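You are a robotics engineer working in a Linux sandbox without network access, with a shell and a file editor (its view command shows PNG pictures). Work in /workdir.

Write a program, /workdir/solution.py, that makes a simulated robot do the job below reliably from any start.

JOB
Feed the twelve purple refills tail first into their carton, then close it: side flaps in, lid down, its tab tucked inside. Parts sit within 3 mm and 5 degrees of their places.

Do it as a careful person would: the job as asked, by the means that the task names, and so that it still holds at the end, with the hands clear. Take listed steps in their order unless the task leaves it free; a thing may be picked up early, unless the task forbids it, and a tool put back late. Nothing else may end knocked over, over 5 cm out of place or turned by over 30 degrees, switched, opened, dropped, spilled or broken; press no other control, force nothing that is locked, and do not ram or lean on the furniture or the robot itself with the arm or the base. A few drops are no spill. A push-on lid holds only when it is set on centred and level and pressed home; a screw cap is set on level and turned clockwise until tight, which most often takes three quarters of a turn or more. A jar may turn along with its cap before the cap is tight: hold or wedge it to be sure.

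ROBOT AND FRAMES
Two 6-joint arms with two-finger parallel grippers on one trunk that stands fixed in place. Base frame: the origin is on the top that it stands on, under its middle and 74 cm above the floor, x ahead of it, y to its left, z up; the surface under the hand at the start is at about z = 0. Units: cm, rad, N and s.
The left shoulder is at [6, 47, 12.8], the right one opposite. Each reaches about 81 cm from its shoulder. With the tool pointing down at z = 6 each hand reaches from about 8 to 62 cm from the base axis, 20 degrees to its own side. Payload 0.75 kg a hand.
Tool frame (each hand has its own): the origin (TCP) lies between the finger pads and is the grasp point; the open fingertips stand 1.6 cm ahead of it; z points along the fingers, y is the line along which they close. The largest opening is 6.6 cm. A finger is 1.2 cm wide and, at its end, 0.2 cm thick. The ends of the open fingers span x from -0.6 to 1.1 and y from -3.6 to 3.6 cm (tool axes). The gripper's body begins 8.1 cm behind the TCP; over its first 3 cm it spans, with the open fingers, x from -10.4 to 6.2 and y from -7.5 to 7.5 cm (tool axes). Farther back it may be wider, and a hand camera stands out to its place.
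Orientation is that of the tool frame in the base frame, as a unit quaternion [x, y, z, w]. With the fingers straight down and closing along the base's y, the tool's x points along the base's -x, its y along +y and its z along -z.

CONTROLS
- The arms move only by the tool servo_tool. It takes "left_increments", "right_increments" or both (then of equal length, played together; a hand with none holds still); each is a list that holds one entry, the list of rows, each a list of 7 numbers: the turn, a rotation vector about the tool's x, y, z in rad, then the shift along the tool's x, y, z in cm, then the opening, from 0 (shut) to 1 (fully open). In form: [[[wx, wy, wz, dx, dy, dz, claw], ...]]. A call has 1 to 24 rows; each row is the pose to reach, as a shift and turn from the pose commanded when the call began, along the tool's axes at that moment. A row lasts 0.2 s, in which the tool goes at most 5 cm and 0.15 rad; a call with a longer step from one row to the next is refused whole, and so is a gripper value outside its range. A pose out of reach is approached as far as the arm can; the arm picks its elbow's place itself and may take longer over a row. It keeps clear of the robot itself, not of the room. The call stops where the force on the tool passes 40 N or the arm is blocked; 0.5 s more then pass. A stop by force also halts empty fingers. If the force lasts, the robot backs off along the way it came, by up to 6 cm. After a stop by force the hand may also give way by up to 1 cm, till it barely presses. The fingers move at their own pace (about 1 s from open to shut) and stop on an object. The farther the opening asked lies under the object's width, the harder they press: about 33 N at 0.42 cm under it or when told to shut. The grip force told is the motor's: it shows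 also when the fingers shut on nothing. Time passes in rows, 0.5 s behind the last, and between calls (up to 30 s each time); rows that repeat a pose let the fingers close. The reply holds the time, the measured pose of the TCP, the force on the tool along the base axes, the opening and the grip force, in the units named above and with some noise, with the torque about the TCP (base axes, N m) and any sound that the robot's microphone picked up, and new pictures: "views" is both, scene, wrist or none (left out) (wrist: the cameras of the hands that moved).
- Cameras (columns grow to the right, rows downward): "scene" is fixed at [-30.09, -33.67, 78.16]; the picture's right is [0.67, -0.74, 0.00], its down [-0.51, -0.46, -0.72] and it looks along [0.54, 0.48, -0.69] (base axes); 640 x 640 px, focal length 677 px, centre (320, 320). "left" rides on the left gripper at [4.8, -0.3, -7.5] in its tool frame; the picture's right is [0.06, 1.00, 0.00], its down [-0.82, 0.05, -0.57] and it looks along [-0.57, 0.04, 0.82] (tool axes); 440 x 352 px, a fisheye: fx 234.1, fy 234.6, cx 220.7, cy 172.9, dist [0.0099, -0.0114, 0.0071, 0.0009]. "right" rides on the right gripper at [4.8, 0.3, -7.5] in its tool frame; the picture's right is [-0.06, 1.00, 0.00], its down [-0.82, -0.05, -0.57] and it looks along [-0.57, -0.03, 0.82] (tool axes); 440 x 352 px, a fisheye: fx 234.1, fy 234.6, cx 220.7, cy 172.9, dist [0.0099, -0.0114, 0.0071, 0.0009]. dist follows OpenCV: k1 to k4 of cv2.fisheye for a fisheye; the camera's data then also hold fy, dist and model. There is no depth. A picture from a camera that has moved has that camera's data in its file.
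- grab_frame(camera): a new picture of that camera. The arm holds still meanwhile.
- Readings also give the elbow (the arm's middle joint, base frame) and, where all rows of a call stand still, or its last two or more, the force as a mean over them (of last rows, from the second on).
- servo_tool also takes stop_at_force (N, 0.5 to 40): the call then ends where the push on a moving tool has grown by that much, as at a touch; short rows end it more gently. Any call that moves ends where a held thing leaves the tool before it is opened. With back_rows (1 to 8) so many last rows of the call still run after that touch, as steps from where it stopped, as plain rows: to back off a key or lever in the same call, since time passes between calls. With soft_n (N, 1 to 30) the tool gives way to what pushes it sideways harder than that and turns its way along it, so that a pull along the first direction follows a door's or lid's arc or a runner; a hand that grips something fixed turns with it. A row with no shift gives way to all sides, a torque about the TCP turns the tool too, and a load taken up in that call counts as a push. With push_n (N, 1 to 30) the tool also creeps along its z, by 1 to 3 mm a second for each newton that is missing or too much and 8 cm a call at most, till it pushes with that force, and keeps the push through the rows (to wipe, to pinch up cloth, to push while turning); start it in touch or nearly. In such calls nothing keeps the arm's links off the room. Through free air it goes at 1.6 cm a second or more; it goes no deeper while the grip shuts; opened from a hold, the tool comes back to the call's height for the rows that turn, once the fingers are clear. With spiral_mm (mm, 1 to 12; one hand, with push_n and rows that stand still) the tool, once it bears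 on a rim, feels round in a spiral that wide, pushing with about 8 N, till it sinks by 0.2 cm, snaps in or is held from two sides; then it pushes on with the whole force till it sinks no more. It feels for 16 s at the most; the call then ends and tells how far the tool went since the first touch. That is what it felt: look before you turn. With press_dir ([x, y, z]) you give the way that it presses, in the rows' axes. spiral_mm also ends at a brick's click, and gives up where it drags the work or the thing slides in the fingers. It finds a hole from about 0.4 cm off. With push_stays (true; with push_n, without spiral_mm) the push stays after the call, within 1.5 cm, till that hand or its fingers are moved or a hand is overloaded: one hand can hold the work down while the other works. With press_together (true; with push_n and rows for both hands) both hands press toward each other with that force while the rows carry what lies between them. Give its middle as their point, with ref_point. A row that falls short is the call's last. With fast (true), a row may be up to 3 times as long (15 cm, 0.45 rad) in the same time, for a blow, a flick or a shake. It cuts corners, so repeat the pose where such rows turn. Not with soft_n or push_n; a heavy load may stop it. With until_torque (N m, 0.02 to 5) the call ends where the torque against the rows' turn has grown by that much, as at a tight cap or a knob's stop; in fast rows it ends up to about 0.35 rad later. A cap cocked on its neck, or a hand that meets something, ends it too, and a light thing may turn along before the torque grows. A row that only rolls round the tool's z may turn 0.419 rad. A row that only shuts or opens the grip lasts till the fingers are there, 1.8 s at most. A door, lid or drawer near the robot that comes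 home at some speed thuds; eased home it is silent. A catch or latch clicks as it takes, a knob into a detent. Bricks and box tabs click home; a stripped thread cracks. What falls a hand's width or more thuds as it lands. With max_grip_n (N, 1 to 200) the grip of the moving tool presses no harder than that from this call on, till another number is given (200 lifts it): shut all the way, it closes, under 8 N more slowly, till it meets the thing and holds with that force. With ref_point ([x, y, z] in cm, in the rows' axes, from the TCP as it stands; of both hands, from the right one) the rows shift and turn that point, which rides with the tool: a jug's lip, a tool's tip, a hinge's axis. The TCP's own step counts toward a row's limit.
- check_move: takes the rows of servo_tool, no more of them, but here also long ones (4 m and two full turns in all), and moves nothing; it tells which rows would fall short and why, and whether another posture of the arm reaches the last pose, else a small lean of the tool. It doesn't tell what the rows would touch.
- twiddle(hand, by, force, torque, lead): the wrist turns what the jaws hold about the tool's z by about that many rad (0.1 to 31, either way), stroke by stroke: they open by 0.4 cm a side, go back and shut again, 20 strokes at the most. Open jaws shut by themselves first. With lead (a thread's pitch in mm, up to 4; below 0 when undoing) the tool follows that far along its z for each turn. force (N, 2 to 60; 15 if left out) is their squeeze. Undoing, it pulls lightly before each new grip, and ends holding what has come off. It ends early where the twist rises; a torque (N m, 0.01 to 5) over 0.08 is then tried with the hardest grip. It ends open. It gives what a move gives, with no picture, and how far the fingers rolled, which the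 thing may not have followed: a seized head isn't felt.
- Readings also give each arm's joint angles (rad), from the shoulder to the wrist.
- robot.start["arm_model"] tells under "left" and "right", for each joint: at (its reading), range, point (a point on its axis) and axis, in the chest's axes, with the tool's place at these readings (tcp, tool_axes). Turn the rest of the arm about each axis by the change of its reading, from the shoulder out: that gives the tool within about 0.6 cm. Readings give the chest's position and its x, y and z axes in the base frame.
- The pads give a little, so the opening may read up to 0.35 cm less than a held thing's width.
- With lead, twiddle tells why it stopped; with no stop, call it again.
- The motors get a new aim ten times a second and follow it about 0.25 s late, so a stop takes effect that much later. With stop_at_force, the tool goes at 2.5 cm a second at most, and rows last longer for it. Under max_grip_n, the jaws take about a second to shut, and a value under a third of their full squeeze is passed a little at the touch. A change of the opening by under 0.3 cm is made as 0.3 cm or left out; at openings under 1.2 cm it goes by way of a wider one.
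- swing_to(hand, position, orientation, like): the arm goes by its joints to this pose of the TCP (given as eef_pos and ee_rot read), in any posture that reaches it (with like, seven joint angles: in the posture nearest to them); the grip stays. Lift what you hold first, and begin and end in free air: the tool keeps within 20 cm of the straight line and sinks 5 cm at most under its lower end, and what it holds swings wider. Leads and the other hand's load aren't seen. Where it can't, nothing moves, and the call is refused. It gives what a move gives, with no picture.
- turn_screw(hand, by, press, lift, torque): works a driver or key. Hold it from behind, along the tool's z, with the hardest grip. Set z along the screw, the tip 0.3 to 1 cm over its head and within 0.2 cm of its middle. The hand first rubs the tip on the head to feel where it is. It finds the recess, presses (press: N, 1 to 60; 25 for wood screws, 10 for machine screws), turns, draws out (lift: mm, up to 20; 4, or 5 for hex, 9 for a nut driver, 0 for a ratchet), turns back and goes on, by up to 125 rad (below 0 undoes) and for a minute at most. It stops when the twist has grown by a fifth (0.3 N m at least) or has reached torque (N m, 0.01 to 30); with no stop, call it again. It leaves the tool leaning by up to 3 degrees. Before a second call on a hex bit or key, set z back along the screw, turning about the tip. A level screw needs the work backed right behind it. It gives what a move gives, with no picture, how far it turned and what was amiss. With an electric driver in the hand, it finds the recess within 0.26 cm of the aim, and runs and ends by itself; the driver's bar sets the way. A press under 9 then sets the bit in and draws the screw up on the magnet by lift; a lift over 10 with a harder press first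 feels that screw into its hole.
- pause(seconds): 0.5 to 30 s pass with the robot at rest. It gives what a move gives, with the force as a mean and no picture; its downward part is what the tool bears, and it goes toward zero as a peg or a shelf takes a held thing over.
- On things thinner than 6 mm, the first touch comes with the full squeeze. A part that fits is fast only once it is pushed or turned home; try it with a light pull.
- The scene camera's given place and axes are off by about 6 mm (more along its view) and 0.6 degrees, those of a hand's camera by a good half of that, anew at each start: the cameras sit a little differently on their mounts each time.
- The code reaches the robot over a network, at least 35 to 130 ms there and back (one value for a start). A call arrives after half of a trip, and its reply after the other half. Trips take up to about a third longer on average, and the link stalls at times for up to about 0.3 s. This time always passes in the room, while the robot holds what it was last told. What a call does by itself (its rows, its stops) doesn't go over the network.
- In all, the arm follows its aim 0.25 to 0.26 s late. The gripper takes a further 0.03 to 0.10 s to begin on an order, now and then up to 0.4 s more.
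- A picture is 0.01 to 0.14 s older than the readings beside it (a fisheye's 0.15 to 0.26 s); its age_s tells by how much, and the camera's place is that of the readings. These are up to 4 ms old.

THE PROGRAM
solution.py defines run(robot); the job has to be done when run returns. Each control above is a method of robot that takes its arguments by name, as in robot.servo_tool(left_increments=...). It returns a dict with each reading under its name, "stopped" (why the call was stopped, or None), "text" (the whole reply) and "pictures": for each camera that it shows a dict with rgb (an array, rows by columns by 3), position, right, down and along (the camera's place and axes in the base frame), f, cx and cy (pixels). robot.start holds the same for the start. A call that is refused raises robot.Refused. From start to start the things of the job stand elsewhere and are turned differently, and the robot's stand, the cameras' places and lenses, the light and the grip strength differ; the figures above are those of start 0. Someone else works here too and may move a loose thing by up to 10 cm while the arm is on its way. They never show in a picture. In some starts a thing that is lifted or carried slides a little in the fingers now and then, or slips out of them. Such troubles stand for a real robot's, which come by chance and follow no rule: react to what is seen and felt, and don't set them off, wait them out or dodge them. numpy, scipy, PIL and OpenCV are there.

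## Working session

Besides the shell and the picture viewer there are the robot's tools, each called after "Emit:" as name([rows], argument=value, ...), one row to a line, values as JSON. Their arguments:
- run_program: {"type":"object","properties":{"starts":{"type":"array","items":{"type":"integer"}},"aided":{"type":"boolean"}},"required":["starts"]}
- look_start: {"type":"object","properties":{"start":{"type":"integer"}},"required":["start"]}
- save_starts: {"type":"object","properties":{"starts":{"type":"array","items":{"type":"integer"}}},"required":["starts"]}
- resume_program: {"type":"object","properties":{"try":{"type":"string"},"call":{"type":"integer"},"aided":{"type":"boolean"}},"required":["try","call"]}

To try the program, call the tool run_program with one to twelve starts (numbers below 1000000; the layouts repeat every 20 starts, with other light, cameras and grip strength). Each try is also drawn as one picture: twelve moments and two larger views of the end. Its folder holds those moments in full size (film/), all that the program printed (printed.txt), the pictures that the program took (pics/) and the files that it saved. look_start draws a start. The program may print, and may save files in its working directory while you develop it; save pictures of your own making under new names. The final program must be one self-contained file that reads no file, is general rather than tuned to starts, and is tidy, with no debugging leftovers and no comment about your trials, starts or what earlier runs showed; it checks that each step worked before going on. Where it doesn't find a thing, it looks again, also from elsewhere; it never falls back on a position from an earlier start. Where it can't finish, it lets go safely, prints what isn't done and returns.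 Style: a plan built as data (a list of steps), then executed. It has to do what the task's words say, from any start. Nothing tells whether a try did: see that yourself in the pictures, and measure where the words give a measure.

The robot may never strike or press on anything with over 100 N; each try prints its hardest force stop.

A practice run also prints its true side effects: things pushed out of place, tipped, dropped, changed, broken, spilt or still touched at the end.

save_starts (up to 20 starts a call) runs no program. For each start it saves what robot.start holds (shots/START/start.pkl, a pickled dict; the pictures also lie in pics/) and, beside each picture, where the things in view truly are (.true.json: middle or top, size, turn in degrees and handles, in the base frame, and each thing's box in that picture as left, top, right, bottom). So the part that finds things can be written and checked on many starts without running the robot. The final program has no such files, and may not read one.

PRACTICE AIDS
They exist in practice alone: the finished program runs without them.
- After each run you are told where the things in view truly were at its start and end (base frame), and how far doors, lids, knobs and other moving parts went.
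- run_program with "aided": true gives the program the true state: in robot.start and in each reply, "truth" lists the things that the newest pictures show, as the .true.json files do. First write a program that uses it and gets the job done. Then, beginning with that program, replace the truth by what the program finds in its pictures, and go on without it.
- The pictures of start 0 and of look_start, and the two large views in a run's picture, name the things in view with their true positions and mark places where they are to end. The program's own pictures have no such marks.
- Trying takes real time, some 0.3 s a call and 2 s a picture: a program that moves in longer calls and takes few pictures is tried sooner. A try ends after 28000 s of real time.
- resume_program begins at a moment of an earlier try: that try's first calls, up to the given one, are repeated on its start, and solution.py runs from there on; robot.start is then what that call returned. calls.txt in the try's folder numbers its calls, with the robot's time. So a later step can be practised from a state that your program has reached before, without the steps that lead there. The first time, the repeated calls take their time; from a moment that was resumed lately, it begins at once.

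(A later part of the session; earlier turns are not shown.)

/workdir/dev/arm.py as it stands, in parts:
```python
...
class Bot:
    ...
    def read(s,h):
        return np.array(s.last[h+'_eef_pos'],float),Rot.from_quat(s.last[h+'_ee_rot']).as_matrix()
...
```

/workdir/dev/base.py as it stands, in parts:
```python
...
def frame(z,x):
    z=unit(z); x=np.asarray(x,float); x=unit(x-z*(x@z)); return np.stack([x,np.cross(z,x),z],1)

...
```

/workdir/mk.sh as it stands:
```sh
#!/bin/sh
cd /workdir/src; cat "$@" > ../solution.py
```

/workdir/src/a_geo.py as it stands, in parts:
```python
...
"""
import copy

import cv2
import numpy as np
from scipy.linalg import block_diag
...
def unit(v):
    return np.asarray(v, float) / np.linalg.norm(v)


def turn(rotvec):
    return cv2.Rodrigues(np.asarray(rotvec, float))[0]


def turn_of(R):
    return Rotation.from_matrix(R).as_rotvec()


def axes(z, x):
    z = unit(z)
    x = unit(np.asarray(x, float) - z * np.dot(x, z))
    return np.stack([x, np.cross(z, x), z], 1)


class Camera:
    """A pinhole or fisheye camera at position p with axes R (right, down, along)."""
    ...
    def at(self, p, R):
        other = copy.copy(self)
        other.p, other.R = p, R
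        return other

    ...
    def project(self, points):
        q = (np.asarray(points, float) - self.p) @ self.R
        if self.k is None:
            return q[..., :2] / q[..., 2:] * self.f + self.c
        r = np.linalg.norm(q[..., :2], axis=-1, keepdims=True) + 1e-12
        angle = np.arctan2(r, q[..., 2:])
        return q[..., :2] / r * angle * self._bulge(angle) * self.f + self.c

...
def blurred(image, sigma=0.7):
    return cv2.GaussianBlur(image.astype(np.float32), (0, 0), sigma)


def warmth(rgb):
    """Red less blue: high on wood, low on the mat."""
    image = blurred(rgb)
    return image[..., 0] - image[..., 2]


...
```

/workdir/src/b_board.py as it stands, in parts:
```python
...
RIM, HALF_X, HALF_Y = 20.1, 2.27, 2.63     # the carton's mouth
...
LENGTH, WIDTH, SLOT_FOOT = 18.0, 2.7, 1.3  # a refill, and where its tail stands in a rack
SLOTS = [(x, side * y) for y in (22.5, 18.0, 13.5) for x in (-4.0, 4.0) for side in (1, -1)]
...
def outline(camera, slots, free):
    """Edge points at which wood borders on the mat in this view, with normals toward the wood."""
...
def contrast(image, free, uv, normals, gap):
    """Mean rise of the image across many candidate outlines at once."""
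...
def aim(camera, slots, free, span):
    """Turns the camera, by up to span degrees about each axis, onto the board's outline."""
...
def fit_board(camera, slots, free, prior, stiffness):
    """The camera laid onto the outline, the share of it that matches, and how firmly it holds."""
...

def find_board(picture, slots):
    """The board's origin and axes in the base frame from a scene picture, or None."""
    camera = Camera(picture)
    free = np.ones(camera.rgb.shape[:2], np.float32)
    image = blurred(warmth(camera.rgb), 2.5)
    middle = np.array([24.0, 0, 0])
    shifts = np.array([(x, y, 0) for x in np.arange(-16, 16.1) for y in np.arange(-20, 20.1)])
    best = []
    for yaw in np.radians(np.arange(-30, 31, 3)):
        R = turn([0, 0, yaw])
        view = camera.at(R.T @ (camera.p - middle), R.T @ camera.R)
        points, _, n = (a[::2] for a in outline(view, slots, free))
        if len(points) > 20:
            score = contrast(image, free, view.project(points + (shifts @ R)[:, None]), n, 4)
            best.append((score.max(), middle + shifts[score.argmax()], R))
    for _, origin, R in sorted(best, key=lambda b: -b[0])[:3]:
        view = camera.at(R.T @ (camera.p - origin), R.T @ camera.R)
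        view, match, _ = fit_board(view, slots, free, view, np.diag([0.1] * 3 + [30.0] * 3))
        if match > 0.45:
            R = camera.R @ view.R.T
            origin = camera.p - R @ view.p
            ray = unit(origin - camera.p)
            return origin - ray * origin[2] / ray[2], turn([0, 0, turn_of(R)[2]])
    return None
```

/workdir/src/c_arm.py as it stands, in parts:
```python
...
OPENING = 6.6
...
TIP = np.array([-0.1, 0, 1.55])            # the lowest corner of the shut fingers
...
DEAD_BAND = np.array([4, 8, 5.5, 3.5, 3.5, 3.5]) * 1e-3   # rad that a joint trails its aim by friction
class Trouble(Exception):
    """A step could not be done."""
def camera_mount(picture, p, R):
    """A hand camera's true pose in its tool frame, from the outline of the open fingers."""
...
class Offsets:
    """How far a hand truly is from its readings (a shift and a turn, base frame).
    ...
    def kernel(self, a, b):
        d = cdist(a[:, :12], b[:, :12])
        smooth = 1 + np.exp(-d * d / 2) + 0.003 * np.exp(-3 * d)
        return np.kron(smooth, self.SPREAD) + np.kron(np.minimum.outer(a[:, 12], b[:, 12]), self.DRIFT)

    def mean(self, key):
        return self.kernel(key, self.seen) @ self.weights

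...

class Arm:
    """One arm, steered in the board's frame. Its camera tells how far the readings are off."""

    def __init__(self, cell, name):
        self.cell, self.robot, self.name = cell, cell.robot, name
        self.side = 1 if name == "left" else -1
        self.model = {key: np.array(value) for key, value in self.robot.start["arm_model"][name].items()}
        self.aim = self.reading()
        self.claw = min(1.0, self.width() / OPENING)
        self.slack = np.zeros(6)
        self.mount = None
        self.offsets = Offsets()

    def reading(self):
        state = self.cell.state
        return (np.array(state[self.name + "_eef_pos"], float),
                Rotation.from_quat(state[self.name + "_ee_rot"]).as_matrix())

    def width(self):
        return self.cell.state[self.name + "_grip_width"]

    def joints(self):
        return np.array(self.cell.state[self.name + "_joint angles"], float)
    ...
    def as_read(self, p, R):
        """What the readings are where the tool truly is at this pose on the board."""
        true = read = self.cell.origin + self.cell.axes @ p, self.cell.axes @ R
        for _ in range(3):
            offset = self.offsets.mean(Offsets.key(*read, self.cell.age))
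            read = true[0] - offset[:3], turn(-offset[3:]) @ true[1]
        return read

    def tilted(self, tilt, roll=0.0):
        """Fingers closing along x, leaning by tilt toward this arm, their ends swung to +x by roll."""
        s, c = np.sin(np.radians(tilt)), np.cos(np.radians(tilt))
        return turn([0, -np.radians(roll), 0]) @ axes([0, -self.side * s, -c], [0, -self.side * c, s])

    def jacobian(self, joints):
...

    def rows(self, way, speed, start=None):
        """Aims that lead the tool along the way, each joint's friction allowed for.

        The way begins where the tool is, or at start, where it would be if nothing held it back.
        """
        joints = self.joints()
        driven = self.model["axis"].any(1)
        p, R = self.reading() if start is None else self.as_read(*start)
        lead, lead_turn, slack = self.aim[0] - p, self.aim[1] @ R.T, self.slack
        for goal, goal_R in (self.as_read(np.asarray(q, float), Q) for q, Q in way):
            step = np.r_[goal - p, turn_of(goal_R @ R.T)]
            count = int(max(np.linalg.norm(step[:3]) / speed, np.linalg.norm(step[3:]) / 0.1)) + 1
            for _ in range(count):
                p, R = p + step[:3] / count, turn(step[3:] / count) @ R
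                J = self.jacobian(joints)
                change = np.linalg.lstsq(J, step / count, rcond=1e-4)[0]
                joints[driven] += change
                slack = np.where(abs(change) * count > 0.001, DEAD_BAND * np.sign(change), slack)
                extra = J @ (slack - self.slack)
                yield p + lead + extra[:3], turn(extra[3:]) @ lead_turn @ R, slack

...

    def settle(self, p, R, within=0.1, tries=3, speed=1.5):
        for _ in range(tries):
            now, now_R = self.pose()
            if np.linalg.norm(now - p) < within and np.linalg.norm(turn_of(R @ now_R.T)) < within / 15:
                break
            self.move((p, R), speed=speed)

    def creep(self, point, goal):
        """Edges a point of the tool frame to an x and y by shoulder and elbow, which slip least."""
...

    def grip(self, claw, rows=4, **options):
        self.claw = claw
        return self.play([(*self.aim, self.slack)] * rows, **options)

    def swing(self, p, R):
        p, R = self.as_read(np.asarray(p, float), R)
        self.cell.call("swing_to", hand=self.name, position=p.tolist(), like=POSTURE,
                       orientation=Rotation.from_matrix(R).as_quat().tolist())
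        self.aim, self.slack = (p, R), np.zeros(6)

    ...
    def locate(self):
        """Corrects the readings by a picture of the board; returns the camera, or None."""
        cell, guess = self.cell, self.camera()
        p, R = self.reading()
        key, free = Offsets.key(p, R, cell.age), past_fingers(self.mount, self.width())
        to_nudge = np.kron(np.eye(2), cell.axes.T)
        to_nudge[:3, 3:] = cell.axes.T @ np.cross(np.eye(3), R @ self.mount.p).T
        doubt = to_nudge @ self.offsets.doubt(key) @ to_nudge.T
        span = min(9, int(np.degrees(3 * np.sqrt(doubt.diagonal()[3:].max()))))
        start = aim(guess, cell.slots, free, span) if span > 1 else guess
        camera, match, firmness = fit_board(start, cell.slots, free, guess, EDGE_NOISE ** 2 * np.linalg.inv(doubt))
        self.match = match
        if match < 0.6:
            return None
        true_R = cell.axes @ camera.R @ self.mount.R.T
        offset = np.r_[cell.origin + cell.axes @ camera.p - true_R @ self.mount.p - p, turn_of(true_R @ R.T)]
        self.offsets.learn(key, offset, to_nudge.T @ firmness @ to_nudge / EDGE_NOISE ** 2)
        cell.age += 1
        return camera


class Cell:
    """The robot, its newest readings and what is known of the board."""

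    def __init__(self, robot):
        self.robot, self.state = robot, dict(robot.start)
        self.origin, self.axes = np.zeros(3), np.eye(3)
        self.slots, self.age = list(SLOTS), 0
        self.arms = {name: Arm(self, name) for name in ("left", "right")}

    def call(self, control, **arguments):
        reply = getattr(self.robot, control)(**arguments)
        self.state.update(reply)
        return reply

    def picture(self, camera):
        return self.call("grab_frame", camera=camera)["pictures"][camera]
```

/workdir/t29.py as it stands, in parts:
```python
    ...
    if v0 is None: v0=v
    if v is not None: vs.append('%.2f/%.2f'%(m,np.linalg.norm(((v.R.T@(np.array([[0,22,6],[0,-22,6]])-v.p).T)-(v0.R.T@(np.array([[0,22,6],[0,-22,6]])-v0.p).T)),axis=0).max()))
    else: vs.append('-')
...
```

```bash
cd /workdir; cp -r src src_old2; cd src; python3 - <<'E'
s=open('a_geo.py').read()
s=s.replace("import copy\n\nimport cv2","import copy\nfrom collections import namedtuple\n\nimport cv2")
open('a_geo.py','w').write(s)
s=open('b_board.py').read()
i=s.index('def find_board')
s=s[:i]+'''def find_board(camera, slots, known=None):
    """The scene camera placed in the board's frame, or None. Known is where it was placed last."""
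    free = np.ones(camera.rgb.shape[:2], np.float32)
    image = blurred(warmth(camera.rgb), 2.5)
    middle = np.array([24.0, 0, 0])
    shifts = np.array([(x, y, 0) for x in np.arange(-16, 16.1) for y in np.arange(-20, 20.1)])
    guesses = []
    for yaw in np.radians(np.arange(-30, 31, 3)):
        R = turn([0, 0, yaw])
        view = camera.at(R.T @ (camera.p - middle), R.T @ camera.R)
        points, _, n = (a[::2] for a in outline(view, slots, free))
        if len(points) > 20:
            score = contrast(image, free, view.project(points + (shifts @ R)[:, None]), n, 4)
            guesses.append((score.max(), view.at(view.p - shifts[score.argmax()] @ R, view.R)))
    views = [view for _, view in sorted(guesses, key=lambda guess: -guess[0])[:3]]
    if known is not None:
        views.append(camera.at(known.p, known.R))
    fits = [fit_board(view, slots, free, view, np.diag([0.1] * 3 + [30.0] * 3)) for view in views]
    view, match, _ = max(fits, key=lambda fit: fit[1], default=(None, 0, None))
    return view if match > 0.45 else None


def board_frame(camera, view):
    """The board's origin and axes in the base frame, from one camera placed in both frames."""
    R = camera.R @ view.R.T
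    origin = camera.p - R @ view.p
    ray = unit(origin - camera.p)
    return origin - ray * origin[2] / ray[2], turn([0, 0, turn_of(R)[2]])


def colours(camera, points):
    """The picture's colours at a grid of points."""
    uv = camera.project(points).astype(np.float32)
    return cv2.remap(blurred(camera.rgb, 0.6), uv[..., 0], uv[..., 1], cv2.INTER_LINEAR)


def swing_of(view, head, up):
    """The turn about x by which a refill hangs out of line, from its stripes; None where none shows."""
    angles = np.radians(np.arange(-15, 15.01, 0.25))
    down, across = np.meshgrid(np.arange(5, 17, 0.15), np.arange(-2.2, 2.21, 0.1), indexing="ij")
    score = []
    for angle in angles:
        u = turn([angle, 0, 0]) @ up
        face = colours(view, head - down[..., None] * u + across[..., None] * np.cross(u, [1, 0, 0]))
        score.append((np.diff(face, axis=1).mean(0) ** 2).sum())
    return angles[np.argmax(score)] if max(score) > 3 * np.median(score) else None


def at_rim(x, y):
    return np.stack(np.broadcast_arrays(x, y, RIM), -1)


def lid_angle(camera):
    """How far the lid stands open, in degrees. Seen from above, a raised lid widens from its hinge."""
    x = np.arange(-1.5, 2.1, 0.06)
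    start, slope = (a.reshape(-1, 1) for a in np.meshgrid(np.arange(2.3, 3.2, 0.02), np.arange(-0.1, 0.6, 0.005)))
    y = start + slope * (HALF_X - x)
    widening = 0
    for side in (1, -1):
        edge = np.sqrt(colours(camera, at_rim(x, side * (y + 0.06)))) - np.sqrt(colours(camera, at_rim(x, side * (y - 0.06))))
        widening += slope[np.sqrt(np.linalg.norm(edge, axis=-1)).mean(1).argmax(), 0]
    return np.degrees(np.arctan2(widening * (camera.p[2] - RIM), 2 * HALF_Y + widening * (HALF_X - camera.p[0])))


def flap_shows(camera, side):
    """Whether, seen from above, card lies beside the mouth where the mat should show."""
    x = np.arange(0.9, 1.7, 0.1)[:, None]
    beside, mat = (np.median(colours(camera, at_rim(x, side * (y + np.arange(0, 0.3, 0.05))))) for y in (3.3, 4.6))
    return beside > 1.35 * mat

'''
open('b_board.py','w').write(s)

s=open('c_arm.py').read()
i=s.index('class Arm:'); j=s.index('    def reading(self)')
s=s[:i]+'''class Arm:
    """One arm, steered in the board's frame. Its camera tells how far the readings are off."""

    def __init__(self, cell, name):
        self.cell, self.name = cell, name
        self.side = 1 if name == "left" else -1
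        start = cell.robot.start
        self.model = {key: np.array(value) for key, value in start["arm_model"][name].items()}
        self.mount = camera_mount(start["pictures"][name], *self.reading())
        self.offsets = Offsets()
        self.aim, self.slack, self.opening = self.reading(), np.zeros(6), OPENING
        self.meant = None          # where the last move led, had nothing held the tool back
        self.load = None

'''+s[j:]
i=s.index('    def rows(self'); j=s.index('    def settle(')
s=s[:i]+'''    def aims(self, start, way, speed, least=1):
        """Aims that lead the tool from start (as read) along the way, each joint's friction allowed for."""
        joints = self.joints()
        driven = self.model["axis"].any(1)
        p, R = start
        lead, lead_turn, slack = self.aim[0] - p, self.aim[1] @ R.T, self.slack
        for goal, goal_R in (self.as_read(*pose) for pose in way):
            step = np.r_[goal - p, turn_of(goal_R @ R.T)]
            count = max(least, int(max(np.linalg.norm(step[:3]) / speed, np.linalg.norm(step[3:]) / 0.1)) + 1)
            for _ in range(count):
                p, R = p + step[:3] / count, turn(step[3:] / count) @ R
                J = self.jacobian(joints)
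                change = np.linalg.lstsq(J, step / count, rcond=1e-4)[0]
                joints[driven] += change
                slack = np.where(abs(change) * count > 0.001, DEAD_BAND * np.sign(change), slack)
                extra = J @ (slack - self.slack)
                yield p + lead + extra[:3], turn(extra[3:]) @ lead_turn @ R, slack

    def play(self, aims, openings=None, **options):
        """Sends the aims, with an opening in cm for each; False where the robot stopped short."""
        steps = list(zip(aims, openings or [self.opening] * len(aims)))
        for i in range(0, len(steps), 24):
            p0, R0 = self.aim
            part = steps[i:i + 24]
            rows = [np.r_[turn_of(R0.T @ R), R0.T @ (p - p0), opening / OPENING].tolist() for (p, R, _), opening in part]
            reply = self.cell.call("servo_tool", **{self.name + "_increments": [rows]}, **options)
            (p, R, self.slack), self.opening = part[-1]
            self.aim = p, R
            if reply["stopped"]:
                self.aim, self.meant = self.reading(), self.pose()
                return False
        return True

    def move(self, *way, speed=2.5, opening=None, **options):
        """Goes through the poses (position, axes) at speed cm a row."""
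        if opening is not None:
            self.opening = opening
        aims = list(self.aims(self.reading(), way, speed))
        self.meant = way[-1]
        return self.play(aims + aims[-1:], **options)

    def glide(self, pose, opening=0.0, pressing=False, **options):
        """Goes slowly to the pose, the opening in step. A pressing tool does not make up for its lag."""
        aims = list(self.aims(self.as_read(*self.meant) if pressing else self.reading(), [pose], 1.0, 6))
        openings = np.linspace(self.opening, opening, len(aims) + 1)[1:].tolist()
        self.meant = pose
        return self.play(aims + aims[-1:], openings + [opening], **options)

'''+s[j:]
s=s.replace('''    def settle(self, p, R, within=0.1, tries=3, speed=1.5):
        for _ in range(tries):
            now, now_R = self.pose()
            if np.linalg.norm(now - p) < within and np.linalg.norm(turn_of(R @ now_R.T)) < within / 15:
                break
            self.move((p, R), speed=speed)
''','''    def miss(self, pose):
        """How far the tool is from the pose, in cm, a turn counted at 15 cm from it."""
        p, R = self.pose()
        return max(np.linalg.norm(p - pose[0]), 15 * np.linalg.norm(turn_of(pose[1] @ R.T)))

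    def settle(self, pose, within=0.12, tries=3):
        for _ in range(tries):
            if self.miss(pose) < within:
                break
            self.move(pose, speed=1.5)
        self.meant = pose
''')
s=s.replace('''    def grip(self, claw, rows=4, **options):
        self.claw = claw
''','''    def grip(self, opening, rows=4, **options):
        self.opening = opening
''')
s=s.replace('''    def swing(self, p, R):
        p, R = self.as_read(np.asarray(p, float), R)
''','''    def swing(self, pose):
        p, R = self.as_read(*pose)
''')
s=s.replace("        self.match = match\n","")
i=s.index('class Cell:')
s=s[:i].rstrip('\n')+'''

    def look(self):
        """Like locate, for places where the hand must not go on unless it has seen the board."""
        camera = self.locate() or self.locate()
        if camera is None:
            raise Trouble(f"the {self.name} hand's camera does not find the board")
        return camera


class Cell:
    """The robot, its newest readings and what is known of the board."""

    def __init__(self, robot):
        self.robot, self.state = robot, dict(robot.start)
        self.origin, self.axes, self.view = np.zeros(3), np.eye(3), None
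        self.slots, self.age = list(SLOTS), 0
        self.arms = {name: Arm(self, name) for name in ("left", "right")}

    def call(self, control, **arguments):
        reply = getattr(self.robot, control)(**arguments)
        self.state.update(reply)
        return reply

    def picture(self, camera):
        return self.call("grab_frame", camera=camera)["pictures"][camera]

    def survey(self):
        """Finds the board in a new scene picture and follows it; returns that view, or None."""
        camera = Camera(self.picture("scene"))
        view = find_board(camera, self.slots, self.view)
        if view is None:
            return None
        known, corners = self.view, np.array([[0, 22, 6], [0, -22, 6]])
        moved = known is not None and abs(view.project(corners) - known.project(corners)).max() > 2.5
        if known is None or moved:
            self.view, (self.origin, self.axes) = view, board_frame(camera, view)
        if moved:
            self.age += 2500
            raise Trouble("the board has moved")
        return view
'''
open('c_arm.py','w').write(s)
E
cat > d_job.py <<'E'


# ---------------------------------------------------------------- getting ready

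STEEP, FLAT = 40, 68       # degrees by which the fingers lean from straight down


def steep(arm, x, y, z):
    """A pose with y counted toward the arm's own side."""
    return np.array([x, y * arm.side, z], float), arm.tilted(STEEP)


def park(arm):
    arm.move(steep(arm, 0, 25, 29), opening=OPENING)


def find_work(cell, attempt):
    if cell.survey() is None:
        for arm in cell.arms.values():
            arm.move((np.array([30 - 6 * attempt, arm.side * (26 + 6 * attempt), 36]), arm.pose()[1]))
        raise Trouble("the board is not in view")


def take_posture(cell, attempt):
    """Brings each hand over its own racks, in the posture in which it works."""
    for arm in cell.arms.values():
        p, R = arm.pose()
        arm.move((np.array([8, arm.side * max(22, abs(p[1])), 33]), R))
    for arm in cell.arms.values():
        view = steep(arm, 0, 20 - 3 * attempt, 30 + attempt)
        arm.swing(view)
        arm.locate()
        arm.settle(view, 0.3)
        arm.look()
    for arm in cell.arms.values():
        park(arm)


def learn_offsets(cell, attempt, hand):
    """Looks at the board from where the hand will let a refill go, and from where it will hold one up."""
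    arm = cell.arms[hand]
    arm.move(steep(arm, 0, 10, 29), steep(arm, -1, -1, 27))
    arm.look()
    arm.move(steep(arm, -1, -1, 38.5))
    arm.look()
    park(arm)


# ---------------------------------------------------------------- the refills

CARRY = 21.7               # the height at which a refill's tail travels
LEAN = 1.8                 # degrees by which a refill is set down leaning toward the hinge


class Load:
    """A refill that hangs by its head in an arm's fingers: its tail and its axis in the tool frame."""

    def __init__(self, arm, slot):
        self.arm, self.slot = arm, slot
        p, R = arm.pose()
        self.tail = R.T @ (np.array([*slot, SLOT_FOOT]) - p) * [1, 0, 1]
        self.up = unit(R[2] * [1, 0, 1])

    def where(self):
        p, R = self.arm.pose()
        return p + R @ self.tail, R @ self.up

    def pose(self, tail, lean=0.0):
        R = turn([0, np.radians(lean), 0]) @ axes([0, 0, 1], [0, 1, 0]) @ axes(self.up, self.arm.tilted(STEEP)[1]).T
        return np.asarray(tail, float) - R @ self.tail, R

    def bring(self, goal, within, tries, speed, lean=0.0):
        for _ in range(tries):
            tail, up = self.where()
            if (abs(tail - goal) < within).all() and abs(up[:2] - [np.radians(lean), 0]).max() < 0.011:
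                break
            self.arm.move(self.pose(goal, lean), speed=speed)

    def confirm(self):
        if self.arm.width() < 0.03:
            self.arm.load = None
            raise Trouble("the fingers hold no refill")

    def inspect(self, view):
        """Allows for a refill that has swung in the fingers; True where it has."""
        tail, up = self.where()
        angle = swing_of(view, tail + LENGTH * up, up)
        if angle is None or abs(angle) < np.radians(3):
            return False
        swung = turn(self.arm.pose()[1][0] * [0, angle, 0])
        self.tail, self.up = swung @ self.tail, swung @ self.up
        return True


def pick(arm):
    """Draws the outermost refill on the arm's side out of its rack."""
    slot = next((slot for slot in arm.cell.slots if slot[1] * arm.side > 0), None)
    if slot is None:
        raise Trouble("no refill is left in the racks on this side")
    x, y = slot[0], abs(slot[1])
    over, head = steep(arm, x, y + 0.6, 22.3), steep(arm, x, y + 0.6, 19.0)
    arm.move(steep(arm, x, y, 26), over, opening=2.6)
    arm.cell.survey()
    arm.look()
    arm.settle(over, 0.3, 1)
    arm.move(head, speed=1.2)
    arm.settle(head, 0.15, 2)
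    arm.look()
    arm.grip(0, 5)
    arm.load = Load(arm, slot)
    arm.load.confirm()
    p, R = arm.pose()
    arm.move((p + [0, 0, 6], R), speed=1.2)
    arm.load.confirm()
    arm.cell.slots.remove(slot)


def enter(load, x, y):
    """Carries the refill round the flaps, and dips its tail into the mouth at x and y."""
    arm = load.arm
    here = load.where()[0]
    arm.move(load.pose([*here[:2], CARRY + 0.1]))
    arm.move(load.pose([-3.8, np.clip(here[1], -6.5, 6.5), CARRY - 0.1]), load.pose([-3.8, y, CARRY - 0.1]))
    arm.move(load.pose([x, y, RIM + 1.2]), speed=1)
    load.confirm()
    view = arm.cell.survey()
    arm.look()
    if view is not None and load.inspect(view):
        raise Trouble("the refill has slid in the fingers")
    load.bring([x, y, RIM + 0.8], [0.15, 0.2, 0.6], 6, 1)
    load.confirm()
    arm.move(load.pose([x, y, RIM - 1.8]), speed=0.5)
    if load.where()[0][2] > RIM - 1.1:
        arm.move(load.pose(load.where()[0] - [0, 0, 0.8]), speed=0.5)
    if load.where()[0][2] > RIM - 1.0:
        raise Trouble("the refill's tail has caught at the mouth")


def lower(load, x, y, height):
    """Slides the refill down in front of the others, and sets its tail over x and y."""
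    arm = load.arm
    mouth, low, out = load.where()[0][0], max(x - 0.4, -2.1), np.sign(y)
    middle = mouth + (low - mouth) * (0.5 if low < mouth else 0.3)
    arm.move(load.pose([mouth, 0.9 * out, 17]), load.pose([middle, 1.05 * out, 14], 0.5),
             load.pose([low, 1.1 * out, 8], 1.3), load.pose([low, 1.1 * out, 5.2], LEAN), speed=0.8)
    arm.locate()
    load.bring([max(x - 0.25, -2.1), 1.1 * out, height], [0.25, 0.2, 0.3], 3, 0.4, LEAN)
    if load.where()[0][2] > height + 1:
        raise Trouble("the refill does not slide down")
    arm.creep(load.tail, [x, y])


def feed(cell, attempt, hand, mouth, place, height):
    """One refill from its rack to its place, which is in the row across from the hand."""
    arm = cell.arms[hand]
    for other in cell.arms.values():
        if other is not arm and abs(other.pose()[0][1]) < 22:
            park(other)
    if arm.load is None:
        pick(arm)
    enter(arm.load, max(mouth - 0.3 * attempt, -1.8), -0.6 * arm.side)
    lower(arm.load, place, -1.22 * arm.side, height)
    arm.grip(0.8)
    arm.load = None
    p, R = arm.pose()
    arm.move((p + [0, 0, 2.5], R), speed=1)
    arm.move(steep(arm, 0.5, 0, 26), opening=5.3)
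    arm.locate()
    arm.move(steep(arm, 0, 12, 27))


# ---------------------------------------------------------------- the closure


def fingertip(arm, R, x, y, height, opening):
    """The pose that has the front finger's lowest corner at x and y, and that high over the rim."""
    across = R[:, 1] * np.sign(R[0, 1])
    return np.array([x, y * arm.side, RIM + height]) + across * opening / 2 - R @ TIP, R


def flat(arm, x, y, height, opening=0.0, twist=10):
    """Fingers that come from the side, twisted so that the back one is the higher."""
    return fingertip(arm, arm.tilted(FLAT) @ turn([0, 0, np.radians(twist) * arm.side]), x, y, height, opening)


def astride(arm, x, height, opening, roll):
    """Fingers astride the lid, rolled so that the back one reaches down to the carton's wall."""
    return fingertip(arm, arm.tilted(STEEP, -roll), x, 0, height, opening)


def stand_by(arm):
    arm.move((np.array([0, 14 * arm.side, 27]), arm.tilted(FLAT)), opening=OPENING)


def view_from_above(arm):
    arm.move(steep(arm, 0, -1, 27), opening=OPENING)
    return arm.look()


def fold_flap(cell, attempt, hand, x, opening, twist):
    """Sweeps the flap on the hand's side inward with the front finger, which stays on it."""
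    arm = cell.arms[hand]
    stand_by(arm)
    cell.survey()
    arm.look()
    arm.move(flat(arm, -3, 6, 2, OPENING, twist))
    arm.locate()
    outside, bent, down = (flat(arm, x, y, height, opening, twist) for y, height in ((5, 1.3), (2.3, 1.3), (1.4, 0.55)))
    arm.move(outside, opening=opening)
    arm.locate()
    arm.settle(outside)
    arm.move(bent, speed=0.5)
    arm.move(down, speed=0.5)
    arm.locate()
    arm.settle(down)
    if np.linalg.norm(arm.pose()[0] - down[0]) > 0.7:
        raise Trouble("the finger has not got onto the flap")


def meet_lid(arm):
    """Comes from behind the half-shut lid and leans on it."""
    arm.move(flat(arm, 1.9, 4, 3.4), opening=0)
    arm.move(flat(arm, 1.7, 1.2, 3.3))
    arm.settle(flat(arm, 1.7, 1.2, 3.3))
    arm.glide(flat(arm, 0.1, 1.2, 2.3), pressing=True)


def press_lid(arm, depth):
    arm.glide(flat(arm, -1.2, 1.2, depth), pressing=True)
    arm.glide(flat(arm, -1.2, 1.2, 3), pressing=True)
    stand_by(arm)


def lower_lid(cell, attempt):
    """The left hand's back finger draws the lid over the flaps; the right hand then presses it flat."""
    left, right = cell.arms.values()
    for x, opening, twist in ((-0.6, 4.0, 20), (-0.7, 3.0, 24), (-0.9, 2.1, 24)):
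        left.glide(flat(left, x, 1.4, 0.55, opening, twist), opening)
    right.move(flat(right, -0.9, 2.8, 0.9), speed=0.5)
    right.move(flat(right, -0.9, 5, 1.5), speed=1)
    meet_lid(right)
    left.move(flat(left, -0.9, 3, 0.8, 2.8, 24), opening=2.8, speed=0.5)
    left.move(flat(left, -1.2, 5.5, 1.2, 2.8, 24), speed=1)
    right.glide(flat(right, -0.7, 1.2, 1.4), pressing=True)
    press_lid(right, 0.1)
    left.move(steep(left, 0, 7, 27))
    camera = view_from_above(left)
    if lid_angle(camera) > 62 or flap_shows(camera, 1) or flap_shows(camera, -1):
        raise Trouble("the lid does not lie over both flaps")


def tuck_tab(cell, attempt):
    """The right hand holds the lid ajar, the left pinches the tab under, and the right presses both home."""
    left, right = cell.arms.values()
    ajar = (1.35, 1.7, 1.5, 1.9)[attempt % 4]
    left.move(steep(left, 0, 12, 28))
    cell.survey()
    right.move(flat(right, -3, 6, 3.4, OPENING), opening=OPENING)
    right.locate()
    meet_lid(right)
    right.glide(flat(right, -0.8, 1.2, ajar), pressing=True)
    right.locate()
    right.settle(flat(right, -0.8, 1.2, ajar))
    above, beside = astride(left, -3.65, 3.6, OPENING, 15), astride(left, -3.5, 0.65, OPENING, 15)
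    left.move((above[0] + [0, 4, 0.6], above[1]))
    left.locate()
    for pose, speed in ((above, 2.5), (beside, 0.8)):
        left.move(pose, speed=speed)
        left.locate()
        left.settle(pose)
    left.glide(astride(left, -2.25, 0.65, 4.45, 15), 4.45, pressing=True, max_grip_n=5)
    for rise in (0.35, 0.7, 1.05):
        if left.width() < 4.75:
            break
        right.move(flat(right, -0.8, 1.2, ajar + rise), speed=0.3)
        left.grip(4.45)
    if left.width() > 4.75:
        raise Trouble("the tab does not fold")
    left.glide(astride(left, -2.1, 0.6, 4.45, 12), 4.45, pressing=True, max_grip_n=1.5)
    right.glide(flat(right, -1.0, 1.2, 0.3), pressing=True)
    left.glide(astride(left, -2.05, 0.3, 4.45, 9), 4.45, pressing=True)
    left.glide(astride(left, -2.5, 1.5, 5.4, 12), 5.4, pressing=True)
    left.move(steep(left, 0, 4, 26), opening=OPENING, max_grip_n=200)
    press_lid(right, -0.3)
    cell.call("pause", seconds=2)
    if lid_angle(view_from_above(left)) > 6:
        raise Trouble("the lid springs open, so its tab is not inside")


def clear_hands(cell, attempt):
    for arm in cell.arms.values():
        park(arm)


# ---------------------------------------------------------------- the plan

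Step = namedtuple("Step", "words action arguments tries")

# The carton fills from the hinge forward, the two rows taking turns to go first.
# Each refill: the hand, the x at which it enters, the x of its tail, and the height it is let go at.
REFILLS = [(("left", "right", "right", "left")[n % 4], min(-0.2, 0.22 - 0.17 * n),
            1.35 - 0.64 * (n // 2) - 0.22 * (n % 2), 4.6 if n < 4 else 4.1) for n in range(12)]

PLAN = [
    Step("find the board", find_work, (), 4),
    Step("bring the hands over the racks", take_posture, (), 3),
    Step("sight the carton with the left hand", learn_offsets, ("left",), 3),
    Step("sight the carton with the right hand", learn_offsets, ("right",), 3),
    *(Step(f"feed refill {n + 1}", feed, refill, 5) for n, refill in enumerate(REFILLS)),
    Step("fold in the right flap", fold_flap, ("right", -0.9, 0.0, 10), 3),
    Step("fold in the left flap", fold_flap, ("left", -0.6, OPENING, 16), 3),
    Step("bring the lid down", lower_lid, (), 1),
    Step("tuck in the tab", tuck_tab, (), 6),
    Step("clear the hands", clear_hands, (), 2),
]


def withdraw(arm):
    """Lifts the hand straight up, clear of the work; an empty hand first loosens its fingers."""
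    p, R = arm.pose()
    if arm.load is None:
        arm.grip(min(OPENING, arm.width() + 1), max_grip_n=200)
        arm.move((p + [0, 0, max(0.0, 27 - p[2])], R), speed=1)
    else:
        arm.move((p + [0, 0, max(0.0, CARRY - arm.load.where()[0][2])], R), speed=1)


def put_back(arm):
    """Stands the refill in hand in its rack again."""
    load = arm.load
    here, (x, y) = load.where()[0], load.slot
    arm.move(*(load.pose([*spot, CARRY]) for spot in ((-3.8, here[1]), (-3.8, 6.5 * arm.side), (x, y))))
    arm.move(load.pose([x, y, 7]), speed=1.2)
    arm.creep(load.tail, [x, y])
    arm.move(load.pose([x, y, SLOT_FOOT + 0.5]), speed=0.5)
    arm.load = None
    withdraw(arm)


def carry_out(cell, step):
    """Tries a step until it has worked; False where it never does."""
    for attempt in range(step.tries):
        try:
            step.action(cell, attempt, *step.arguments)
            return True
        except (Trouble, cell.robot.Refused) as trouble:
            print(f"{step.words}: {trouble}")
        for arm in cell.arms.values():
            if arm.name in step.arguments or not step.arguments:
                withdraw(arm)
    return False


def run(robot):
    cell = Cell(robot)
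    for number, step in enumerate(PLAN):
        if not carry_out(cell, step):
            for arm in cell.arms.values():
                withdraw(arm)
                if arm.load is not None:
                    put_back(arm)
            print("Not done:", "; ".join(left.words for left in PLAN[number:]))
            return
    print("Done: twelve refills are in the carton, and it is closed.")
E
cd ..; cat > t30.py <<'E'
exec(open('/workdir/lib.py').read())
for s in (2,6,4,9,12,15):
  for f in sorted(glob.glob(f'runs/039_start{s}/*_top.pkl')):
    d=load(f); c=d['cam']; t=time.time(); a=lid_angle(c); t=time.time()-t
    T=[t['now'] for t in d['truth'] if t['name'].endswith('lid')]
    print(s,c.p.round(1),'%.1f'%a,T,'%.2fs'%t,flap_shows(c,1),flap_shows(c,-1))
x = np.arange(0.9, 1.7, 0.1)[:, None]
def ratio(camera,side):
    beside, mat = (np.median(colours(camera, at_rim(x, side * (y + np.arange(0, 0.3, 0.05))))) for y in (3.3, 4.6)); return round(float(beside/mat),2)
for s in (2,6,4,9,12,15):
    c=load(sorted(glob.glob(f'runs/039_start{s}/*_must.pkl'))[-1])['cam']; k=load(sorted(glob.glob(f'runs/039_start{s}/*_top.pkl'))[0])['cam']
    print(s,'open',ratio(c,1),ratio(c,-1),'%.0f'%lid_angle(c),'in',ratio(k,1),ratio(k,-1))
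E
python3 t30.py
```

```text
2 [ 0.2  0.7 34.2] 1.5 [0.0] 0.20s False False
2 [ 0.3  5.7 34.8] 11.5 [0.0] 0.18s False False
6 [ 0.2  1.2 34.4] 0.0 [0.0] 0.17s False False
6 [ 0.2  6.1 35.1] 11.7 [0.0] 0.17s False False
4 [ 0.5  1.  34.9] 2.4 [0.0] 0.17s False True
4 [ 0.3  6.2 35.4] 14.2 [0.0] 0.17s False False
9 [ 0.1  0.8 34.1] 38.4 [38.7] 0.17s False False
9 [-0.1  6.  34.2] 52.9 [38.7] 0.17s False True
12 [ 0.1  1.1 34. ] 37.5 [38.6] 0.16s False False
12 [ 0.1  6.  34.5] 53.0 [38.6] 0.17s False True
15 [ 0.1  1.  34.5] 38.1 [38.3] 0.16s False True
15 [ 0.3  6.  35. ] 53.8 [38.3] 0.16s False True
2 open 1.83 1.34 -5 in 1.14 1.23
6 open 1.77 1.37 1 in 0.98 1.1
4 open 1.56 1.61 1 in 1.0 1.45
9 open 2.14 1.32 1 in 1.1 1.19
12 open 1.58 1.92 -1 in 1.04 1.01
15 open 1.73 1.56 -4 in 1.06 1.44
```

```bash
cd /workdir; cat > t30.py <<'E'
exec(open('/workdir/lib.py').read())
def patch(camera,x0,x1,y0,y1): return np.median(colours(camera, at_rim(np.linspace(x0,x1,8)[:,None],np.linspace(y0,y1,8))),axis=(0,1))
def ratio(camera,side):
    b=patch(camera,.6,1.4,3.25*side,3.5*side); m=patch(camera,-.5,.5,4.8*side,5.5*side)
    return '%.2f/%.2f'%(b.sum()/m.sum(),np.log(b[0]/b[2]/m[0]*m[2]))
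def mouth(c): return '%.2f'%(patch(c,-1,1.5,-2,1).sum()/patch(c,-.5,.5,4.8,5.5).sum())
for s in (2,6,4,9,12,15):
    F=sorted(glob.glob(f'runs/039_start{s}/*_must.pkl')); k=load(sorted(glob.glob(f'runs/039_start{s}/*_top.pkl'))[0])['cam']
    print(s,'open',*[(ratio(c,1),ratio(c,-1),mouth(c)) for c in (load(f)['cam'] for f in F[-2:])],'in',ratio(k,1),ratio(k,-1),mouth(k))
E
python3 t30.py
```

```text
2 open ('1.72/0.25', '1.26/0.30', '0.77') ('1.99/0.30', '1.23/0.29', '0.78') in 0.97/0.00 1.00/-0.02 3.80
6 open ('1.72/0.23', '1.28/0.30', '0.95') ('1.95/0.26', '1.26/0.26', '0.78') in 0.93/-0.01 0.98/-0.02 3.56
4 open ('1.69/0.25', '1.30/0.33', '0.78') ('1.97/0.32', '1.39/0.28', '0.75') in 1.01/-0.02 1.06/-0.03 3.80
9 open ('1.64/0.29', '1.00/0.30', '0.83') ('1.97/0.29', '1.10/0.30', '0.82') in 0.87/0.02 0.96/-0.03 3.35
12 open ('1.87/0.32', '1.15/0.28', '0.95') ('1.92/0.31', '1.26/0.27', '0.85') in 1.07/-0.01 0.93/-0.03 3.57
15 open ('1.55/0.26', '1.30/0.29', '0.63') ('1.81/0.30', '1.30/0.30', '0.73') in 0.94/-0.01 1.04/-0.01 3.23
```

```bash
cd /workdir/src; python3 - <<'E'
s=open('b_board.py').read()
i=s.index('def lid_angle')
s=s[:i]+'''def patch(camera, xs, ys):
    """The colour of a rectangle at the height of the rim, relative to that of the mat."""
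    here, mat = (np.median(colours(camera, at_rim(np.linspace(*x, 8)[:, None], np.linspace(*y, 8))), axis=(0, 1))
                 for x, y in ((xs, ys), ((-0.5, 0.5), (4.8, 5.5))))
    return (here + 1) / (mat + 1)


def lid_angle(camera):
    """How far the lid stands open, in degrees. Seen from above, a raised lid widens from its hinge."""
    if patch(camera, (-1, 1.5), (-2, 1)).mean() < 1.7:
        return 90.0
    x = np.arange(-1.5, 2.1, 0.06)
    start, slope = (a.reshape(-1, 1) for a in np.meshgrid(np.arange(2.3, 3.2, 0.02), np.arange(-0.1, 0.6, 0.005)))
    y = start + slope * (HALF_X - x)
    widening = 0
    for side in (1, -1):
        inner, outer = (np.sqrt(colours(camera, at_rim(x, side * (y + gap)))) for gap in (-0.06, 0.06))
        widening += slope[np.sqrt(np.linalg.norm(outer - inner, axis=-1)).mean(1).argmax(), 0]
    return np.degrees(np.arctan2(widening * (camera.p[2] - RIM), 2 * HALF_Y + widening * (HALF_X - camera.p[0])))


def flap_shows(camera, side):
    """Whether, seen from above, plain card lies beside the mouth where the bluish mat should show."""
    red, _, blue = patch(camera, (0.6, 1.4), (3.25 * side, 3.5 * side))
    return red > 1.14 * blue
'''
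open('b_board.py','w').write(s)
E
cat > z_dbg.py <<'E'

# ---- development hooks
import pickle,sys,zlib,base64
np.set_printoptions(precision=2,suppress=True,linewidth=170)
class D: n=0; truth=None; O=None; cell=None; step=''; S=None; first=0; last=99; keep=False; trace=True
def log(name,*a): print(*a,file=open(name+'.txt','a'))
_call=Cell.call
def call(self,control,**a):
    r=_call(self,control,**a); D.n+=1; D.cell=self
    if D.O is None and self.robot.start.get('truth'):
        for t in self.robot.start['truth']:
            if t['name'].endswith('lid'): D.O=np.array([18.8,t['pivot'][1],0])
    if r.get('truth') and control=='grab_frame': D.truth=r['truth']
    if r.get('stopped') and not ('tuck' in D.step and 'held thing' in r['stopped']): print(f'[{D.n}] STOP',D.step,r['stopped'][:70])
    extra=[l for l in r.get('text','').split('\n') if not l.startswith(('clock','left_','right_','chest','left joints','right joints'))]
    if extra and control!='grab_frame': log('extra',D.n,D.step,extra)
    return r
Cell.call=call
def keep(arm,cam,tag):
    pickle.dump(dict(rgb=cam.rgb,p=cam.p,R=cam.R,f=cam.f,c=cam.c,k=cam.k,arm=arm.name,pose=arm.pose(),mount=(arm.mount.p,arm.mount.R),truth=D.truth,O=D.O,slots=list(arm.cell.slots)),open(f'{D.n:04d}_{arm.name[0]}_{tag}.pkl','wb'))
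_locate=Arm.locate
def locate(self):
    p0,R0=self.pose(); cam=_locate(self); p,R=self.pose()
    log('locate',f'[{D.n}] {self.name[0]} {D.step}','LOST' if cam is None else '',p,'jump',p-p0,np.degrees(turn_of(R@R0.T)).round(1))
    return cam
Arm.locate=locate
_above=view_from_above
def view_from_above(arm):
    cam=_above(arm); keep(arm,cam,'top'); log('close',D.n,'TOP %.1f'%lid_angle(cam),flap_shows(cam,1),flap_shows(cam,-1),parts()); return cam
def tips(a):
    p,R=a.pose(); c=R[:,1]*np.sign(R[0,1]); w=a.width()
    return 'F%s B%s w%.2f'%((p+R@TIP-c*w/2)-[0,0,RIM],(p+R@TIP+c*w/2)[[0,2]]-[0,RIM],w) if w>.3 else 'T%s'%((p+R@TIP)-[0,0,RIM])
def parts():
    if not D.truth: return ''
    d={t['name'][18:]:t for t in D.truth if 'now' in t}
    return ' '.join('%s %g'%(k[:3],v['now']) for k,v in sorted(d.items()))+(' %s'%(np.array(d['lid']['pivot'])-D.O).round(1)[:2] if 'lid' in d else '')
def inside():
    if not D.truth: return ''
    T=[(*(t['centre']-D.O),t['tilt']) for t in D.truth if 'refill' in t['name'] and 'carton' not in t['name'] and abs(t['centre'][1]-D.O[1])<4 and 'board' not in t['name']]
    return ' '.join('(%.1f %.1f|%g)'%(t[0],t[1],t[3]) for t in sorted(T,key=lambda t:(t[1]>0,-t[0])))
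_glide=Arm.glide
def glide(self,*a,**k):
    ok=_glide(self,*a,**k)
    if D.trace and D.O is not None: self.cell.picture('scene')
    log('close',D.n,self.name[0],'ln',sys._getframe(1).f_lineno,tips(self),parts(),'' if ok else 'STOP'); return ok
Arm.glide=glide
_swing_of=swing_of
def swing_of(*a):
    r=_swing_of(*a); log('log',D.n,'swing',r if r is None else round(np.degrees(r),1)); return r
def state_of(cell,number):
    cam=lambda c:{k:v for k,v in c.__dict__.items() if k!='rgb'}
    d=dict(cell=dict({k:v for k,v in cell.__dict__.items() if k not in('robot','state','arms')},view=cam(cell.view)),O=D.O,n=D.n,number=number,arms={h:dict({k:v for k,v in a.__dict__.items() if k not in('cell','mount','offsets')},
        mount=cam(a.mount),offsets=(a.offsets.seen,a.offsets.firmness,a.offsets.pull)) for h,a in cell.arms.items()})
    print('STATE',D.n,repr(base64.b85encode(zlib.compress(pickle.dumps(d)))),file=open(f'state_{number}_{D.n}.txt','w'))
def restore(robot,S):
    S=pickle.loads(zlib.decompress(base64.b85decode(S)))
    def cam(d): m=Camera.__new__(Camera); m.__dict__.update(d); m.rgb=np.zeros((352,440,3),np.uint8); return m
    cell=Cell.__new__(Cell); cell.robot=robot; cell.state=dict(robot.start); cell.__dict__.update(S['cell']); cell.view=cam(cell.view); cell.arms={}
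    if 'left_eef_pos' not in robot.start: cell.state.update(robot.pause(seconds=.5))
    D.n=S['n']; D.O=S['O']; D.first=S['number']
    for h,s in S['arms'].items():
        a=Arm.__new__(Arm); a.cell=cell; s=dict(s); a.mount=cam(s.pop('mount')); a.offsets=o=Offsets(); o.seen,o.firmness,o.pull=s.pop('offsets'); a.__dict__.update(s); cell.arms[h]=a
        firm=block_diag(*o.firmness); inv=np.linalg.inv(np.eye(len(firm))+firm@o.kernel(o.seen,o.seen)); o.weights,o.gain=inv@np.concatenate(o.pull),inv@firm
    return cell
_carry=carry_out
def carry_out(cell,step):
    number=PLAN.index(step)+D.first; D.step=step.words
    if number in (4,16,19): state_of(cell,number)
    ok=_carry(cell,step)
    if 4<=number: log('log',D.n,step.words,inside())
    if number==15: print(inside())
    return ok
_run=run
def run(robot):
    global Cell
    if D.S:
        cell=restore(robot,D.S); Cell=lambda robot:cell; del PLAN[:D.first]
    _run(robot); print(parts())
E
cd ..; cat > st.sh <<'E'
#!/bin/sh
# st.sh run stepnumber -> src/s_state.py ; prints the call number
f=$(ls /workdir/runs/$1/state_$2_*.txt); echo $f
sed 's/^STATE [0-9]* /D.S=/' $f > /workdir/src/s_state.py
E
./mk.sh a_geo.py b_board.py c_arm.py d_job.py z_dbg.py; python3 -m pyflakes solution.py 2>&1 | head; python3 -c "import solution"
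```

```text
python3.13: No module named pyflakes
```

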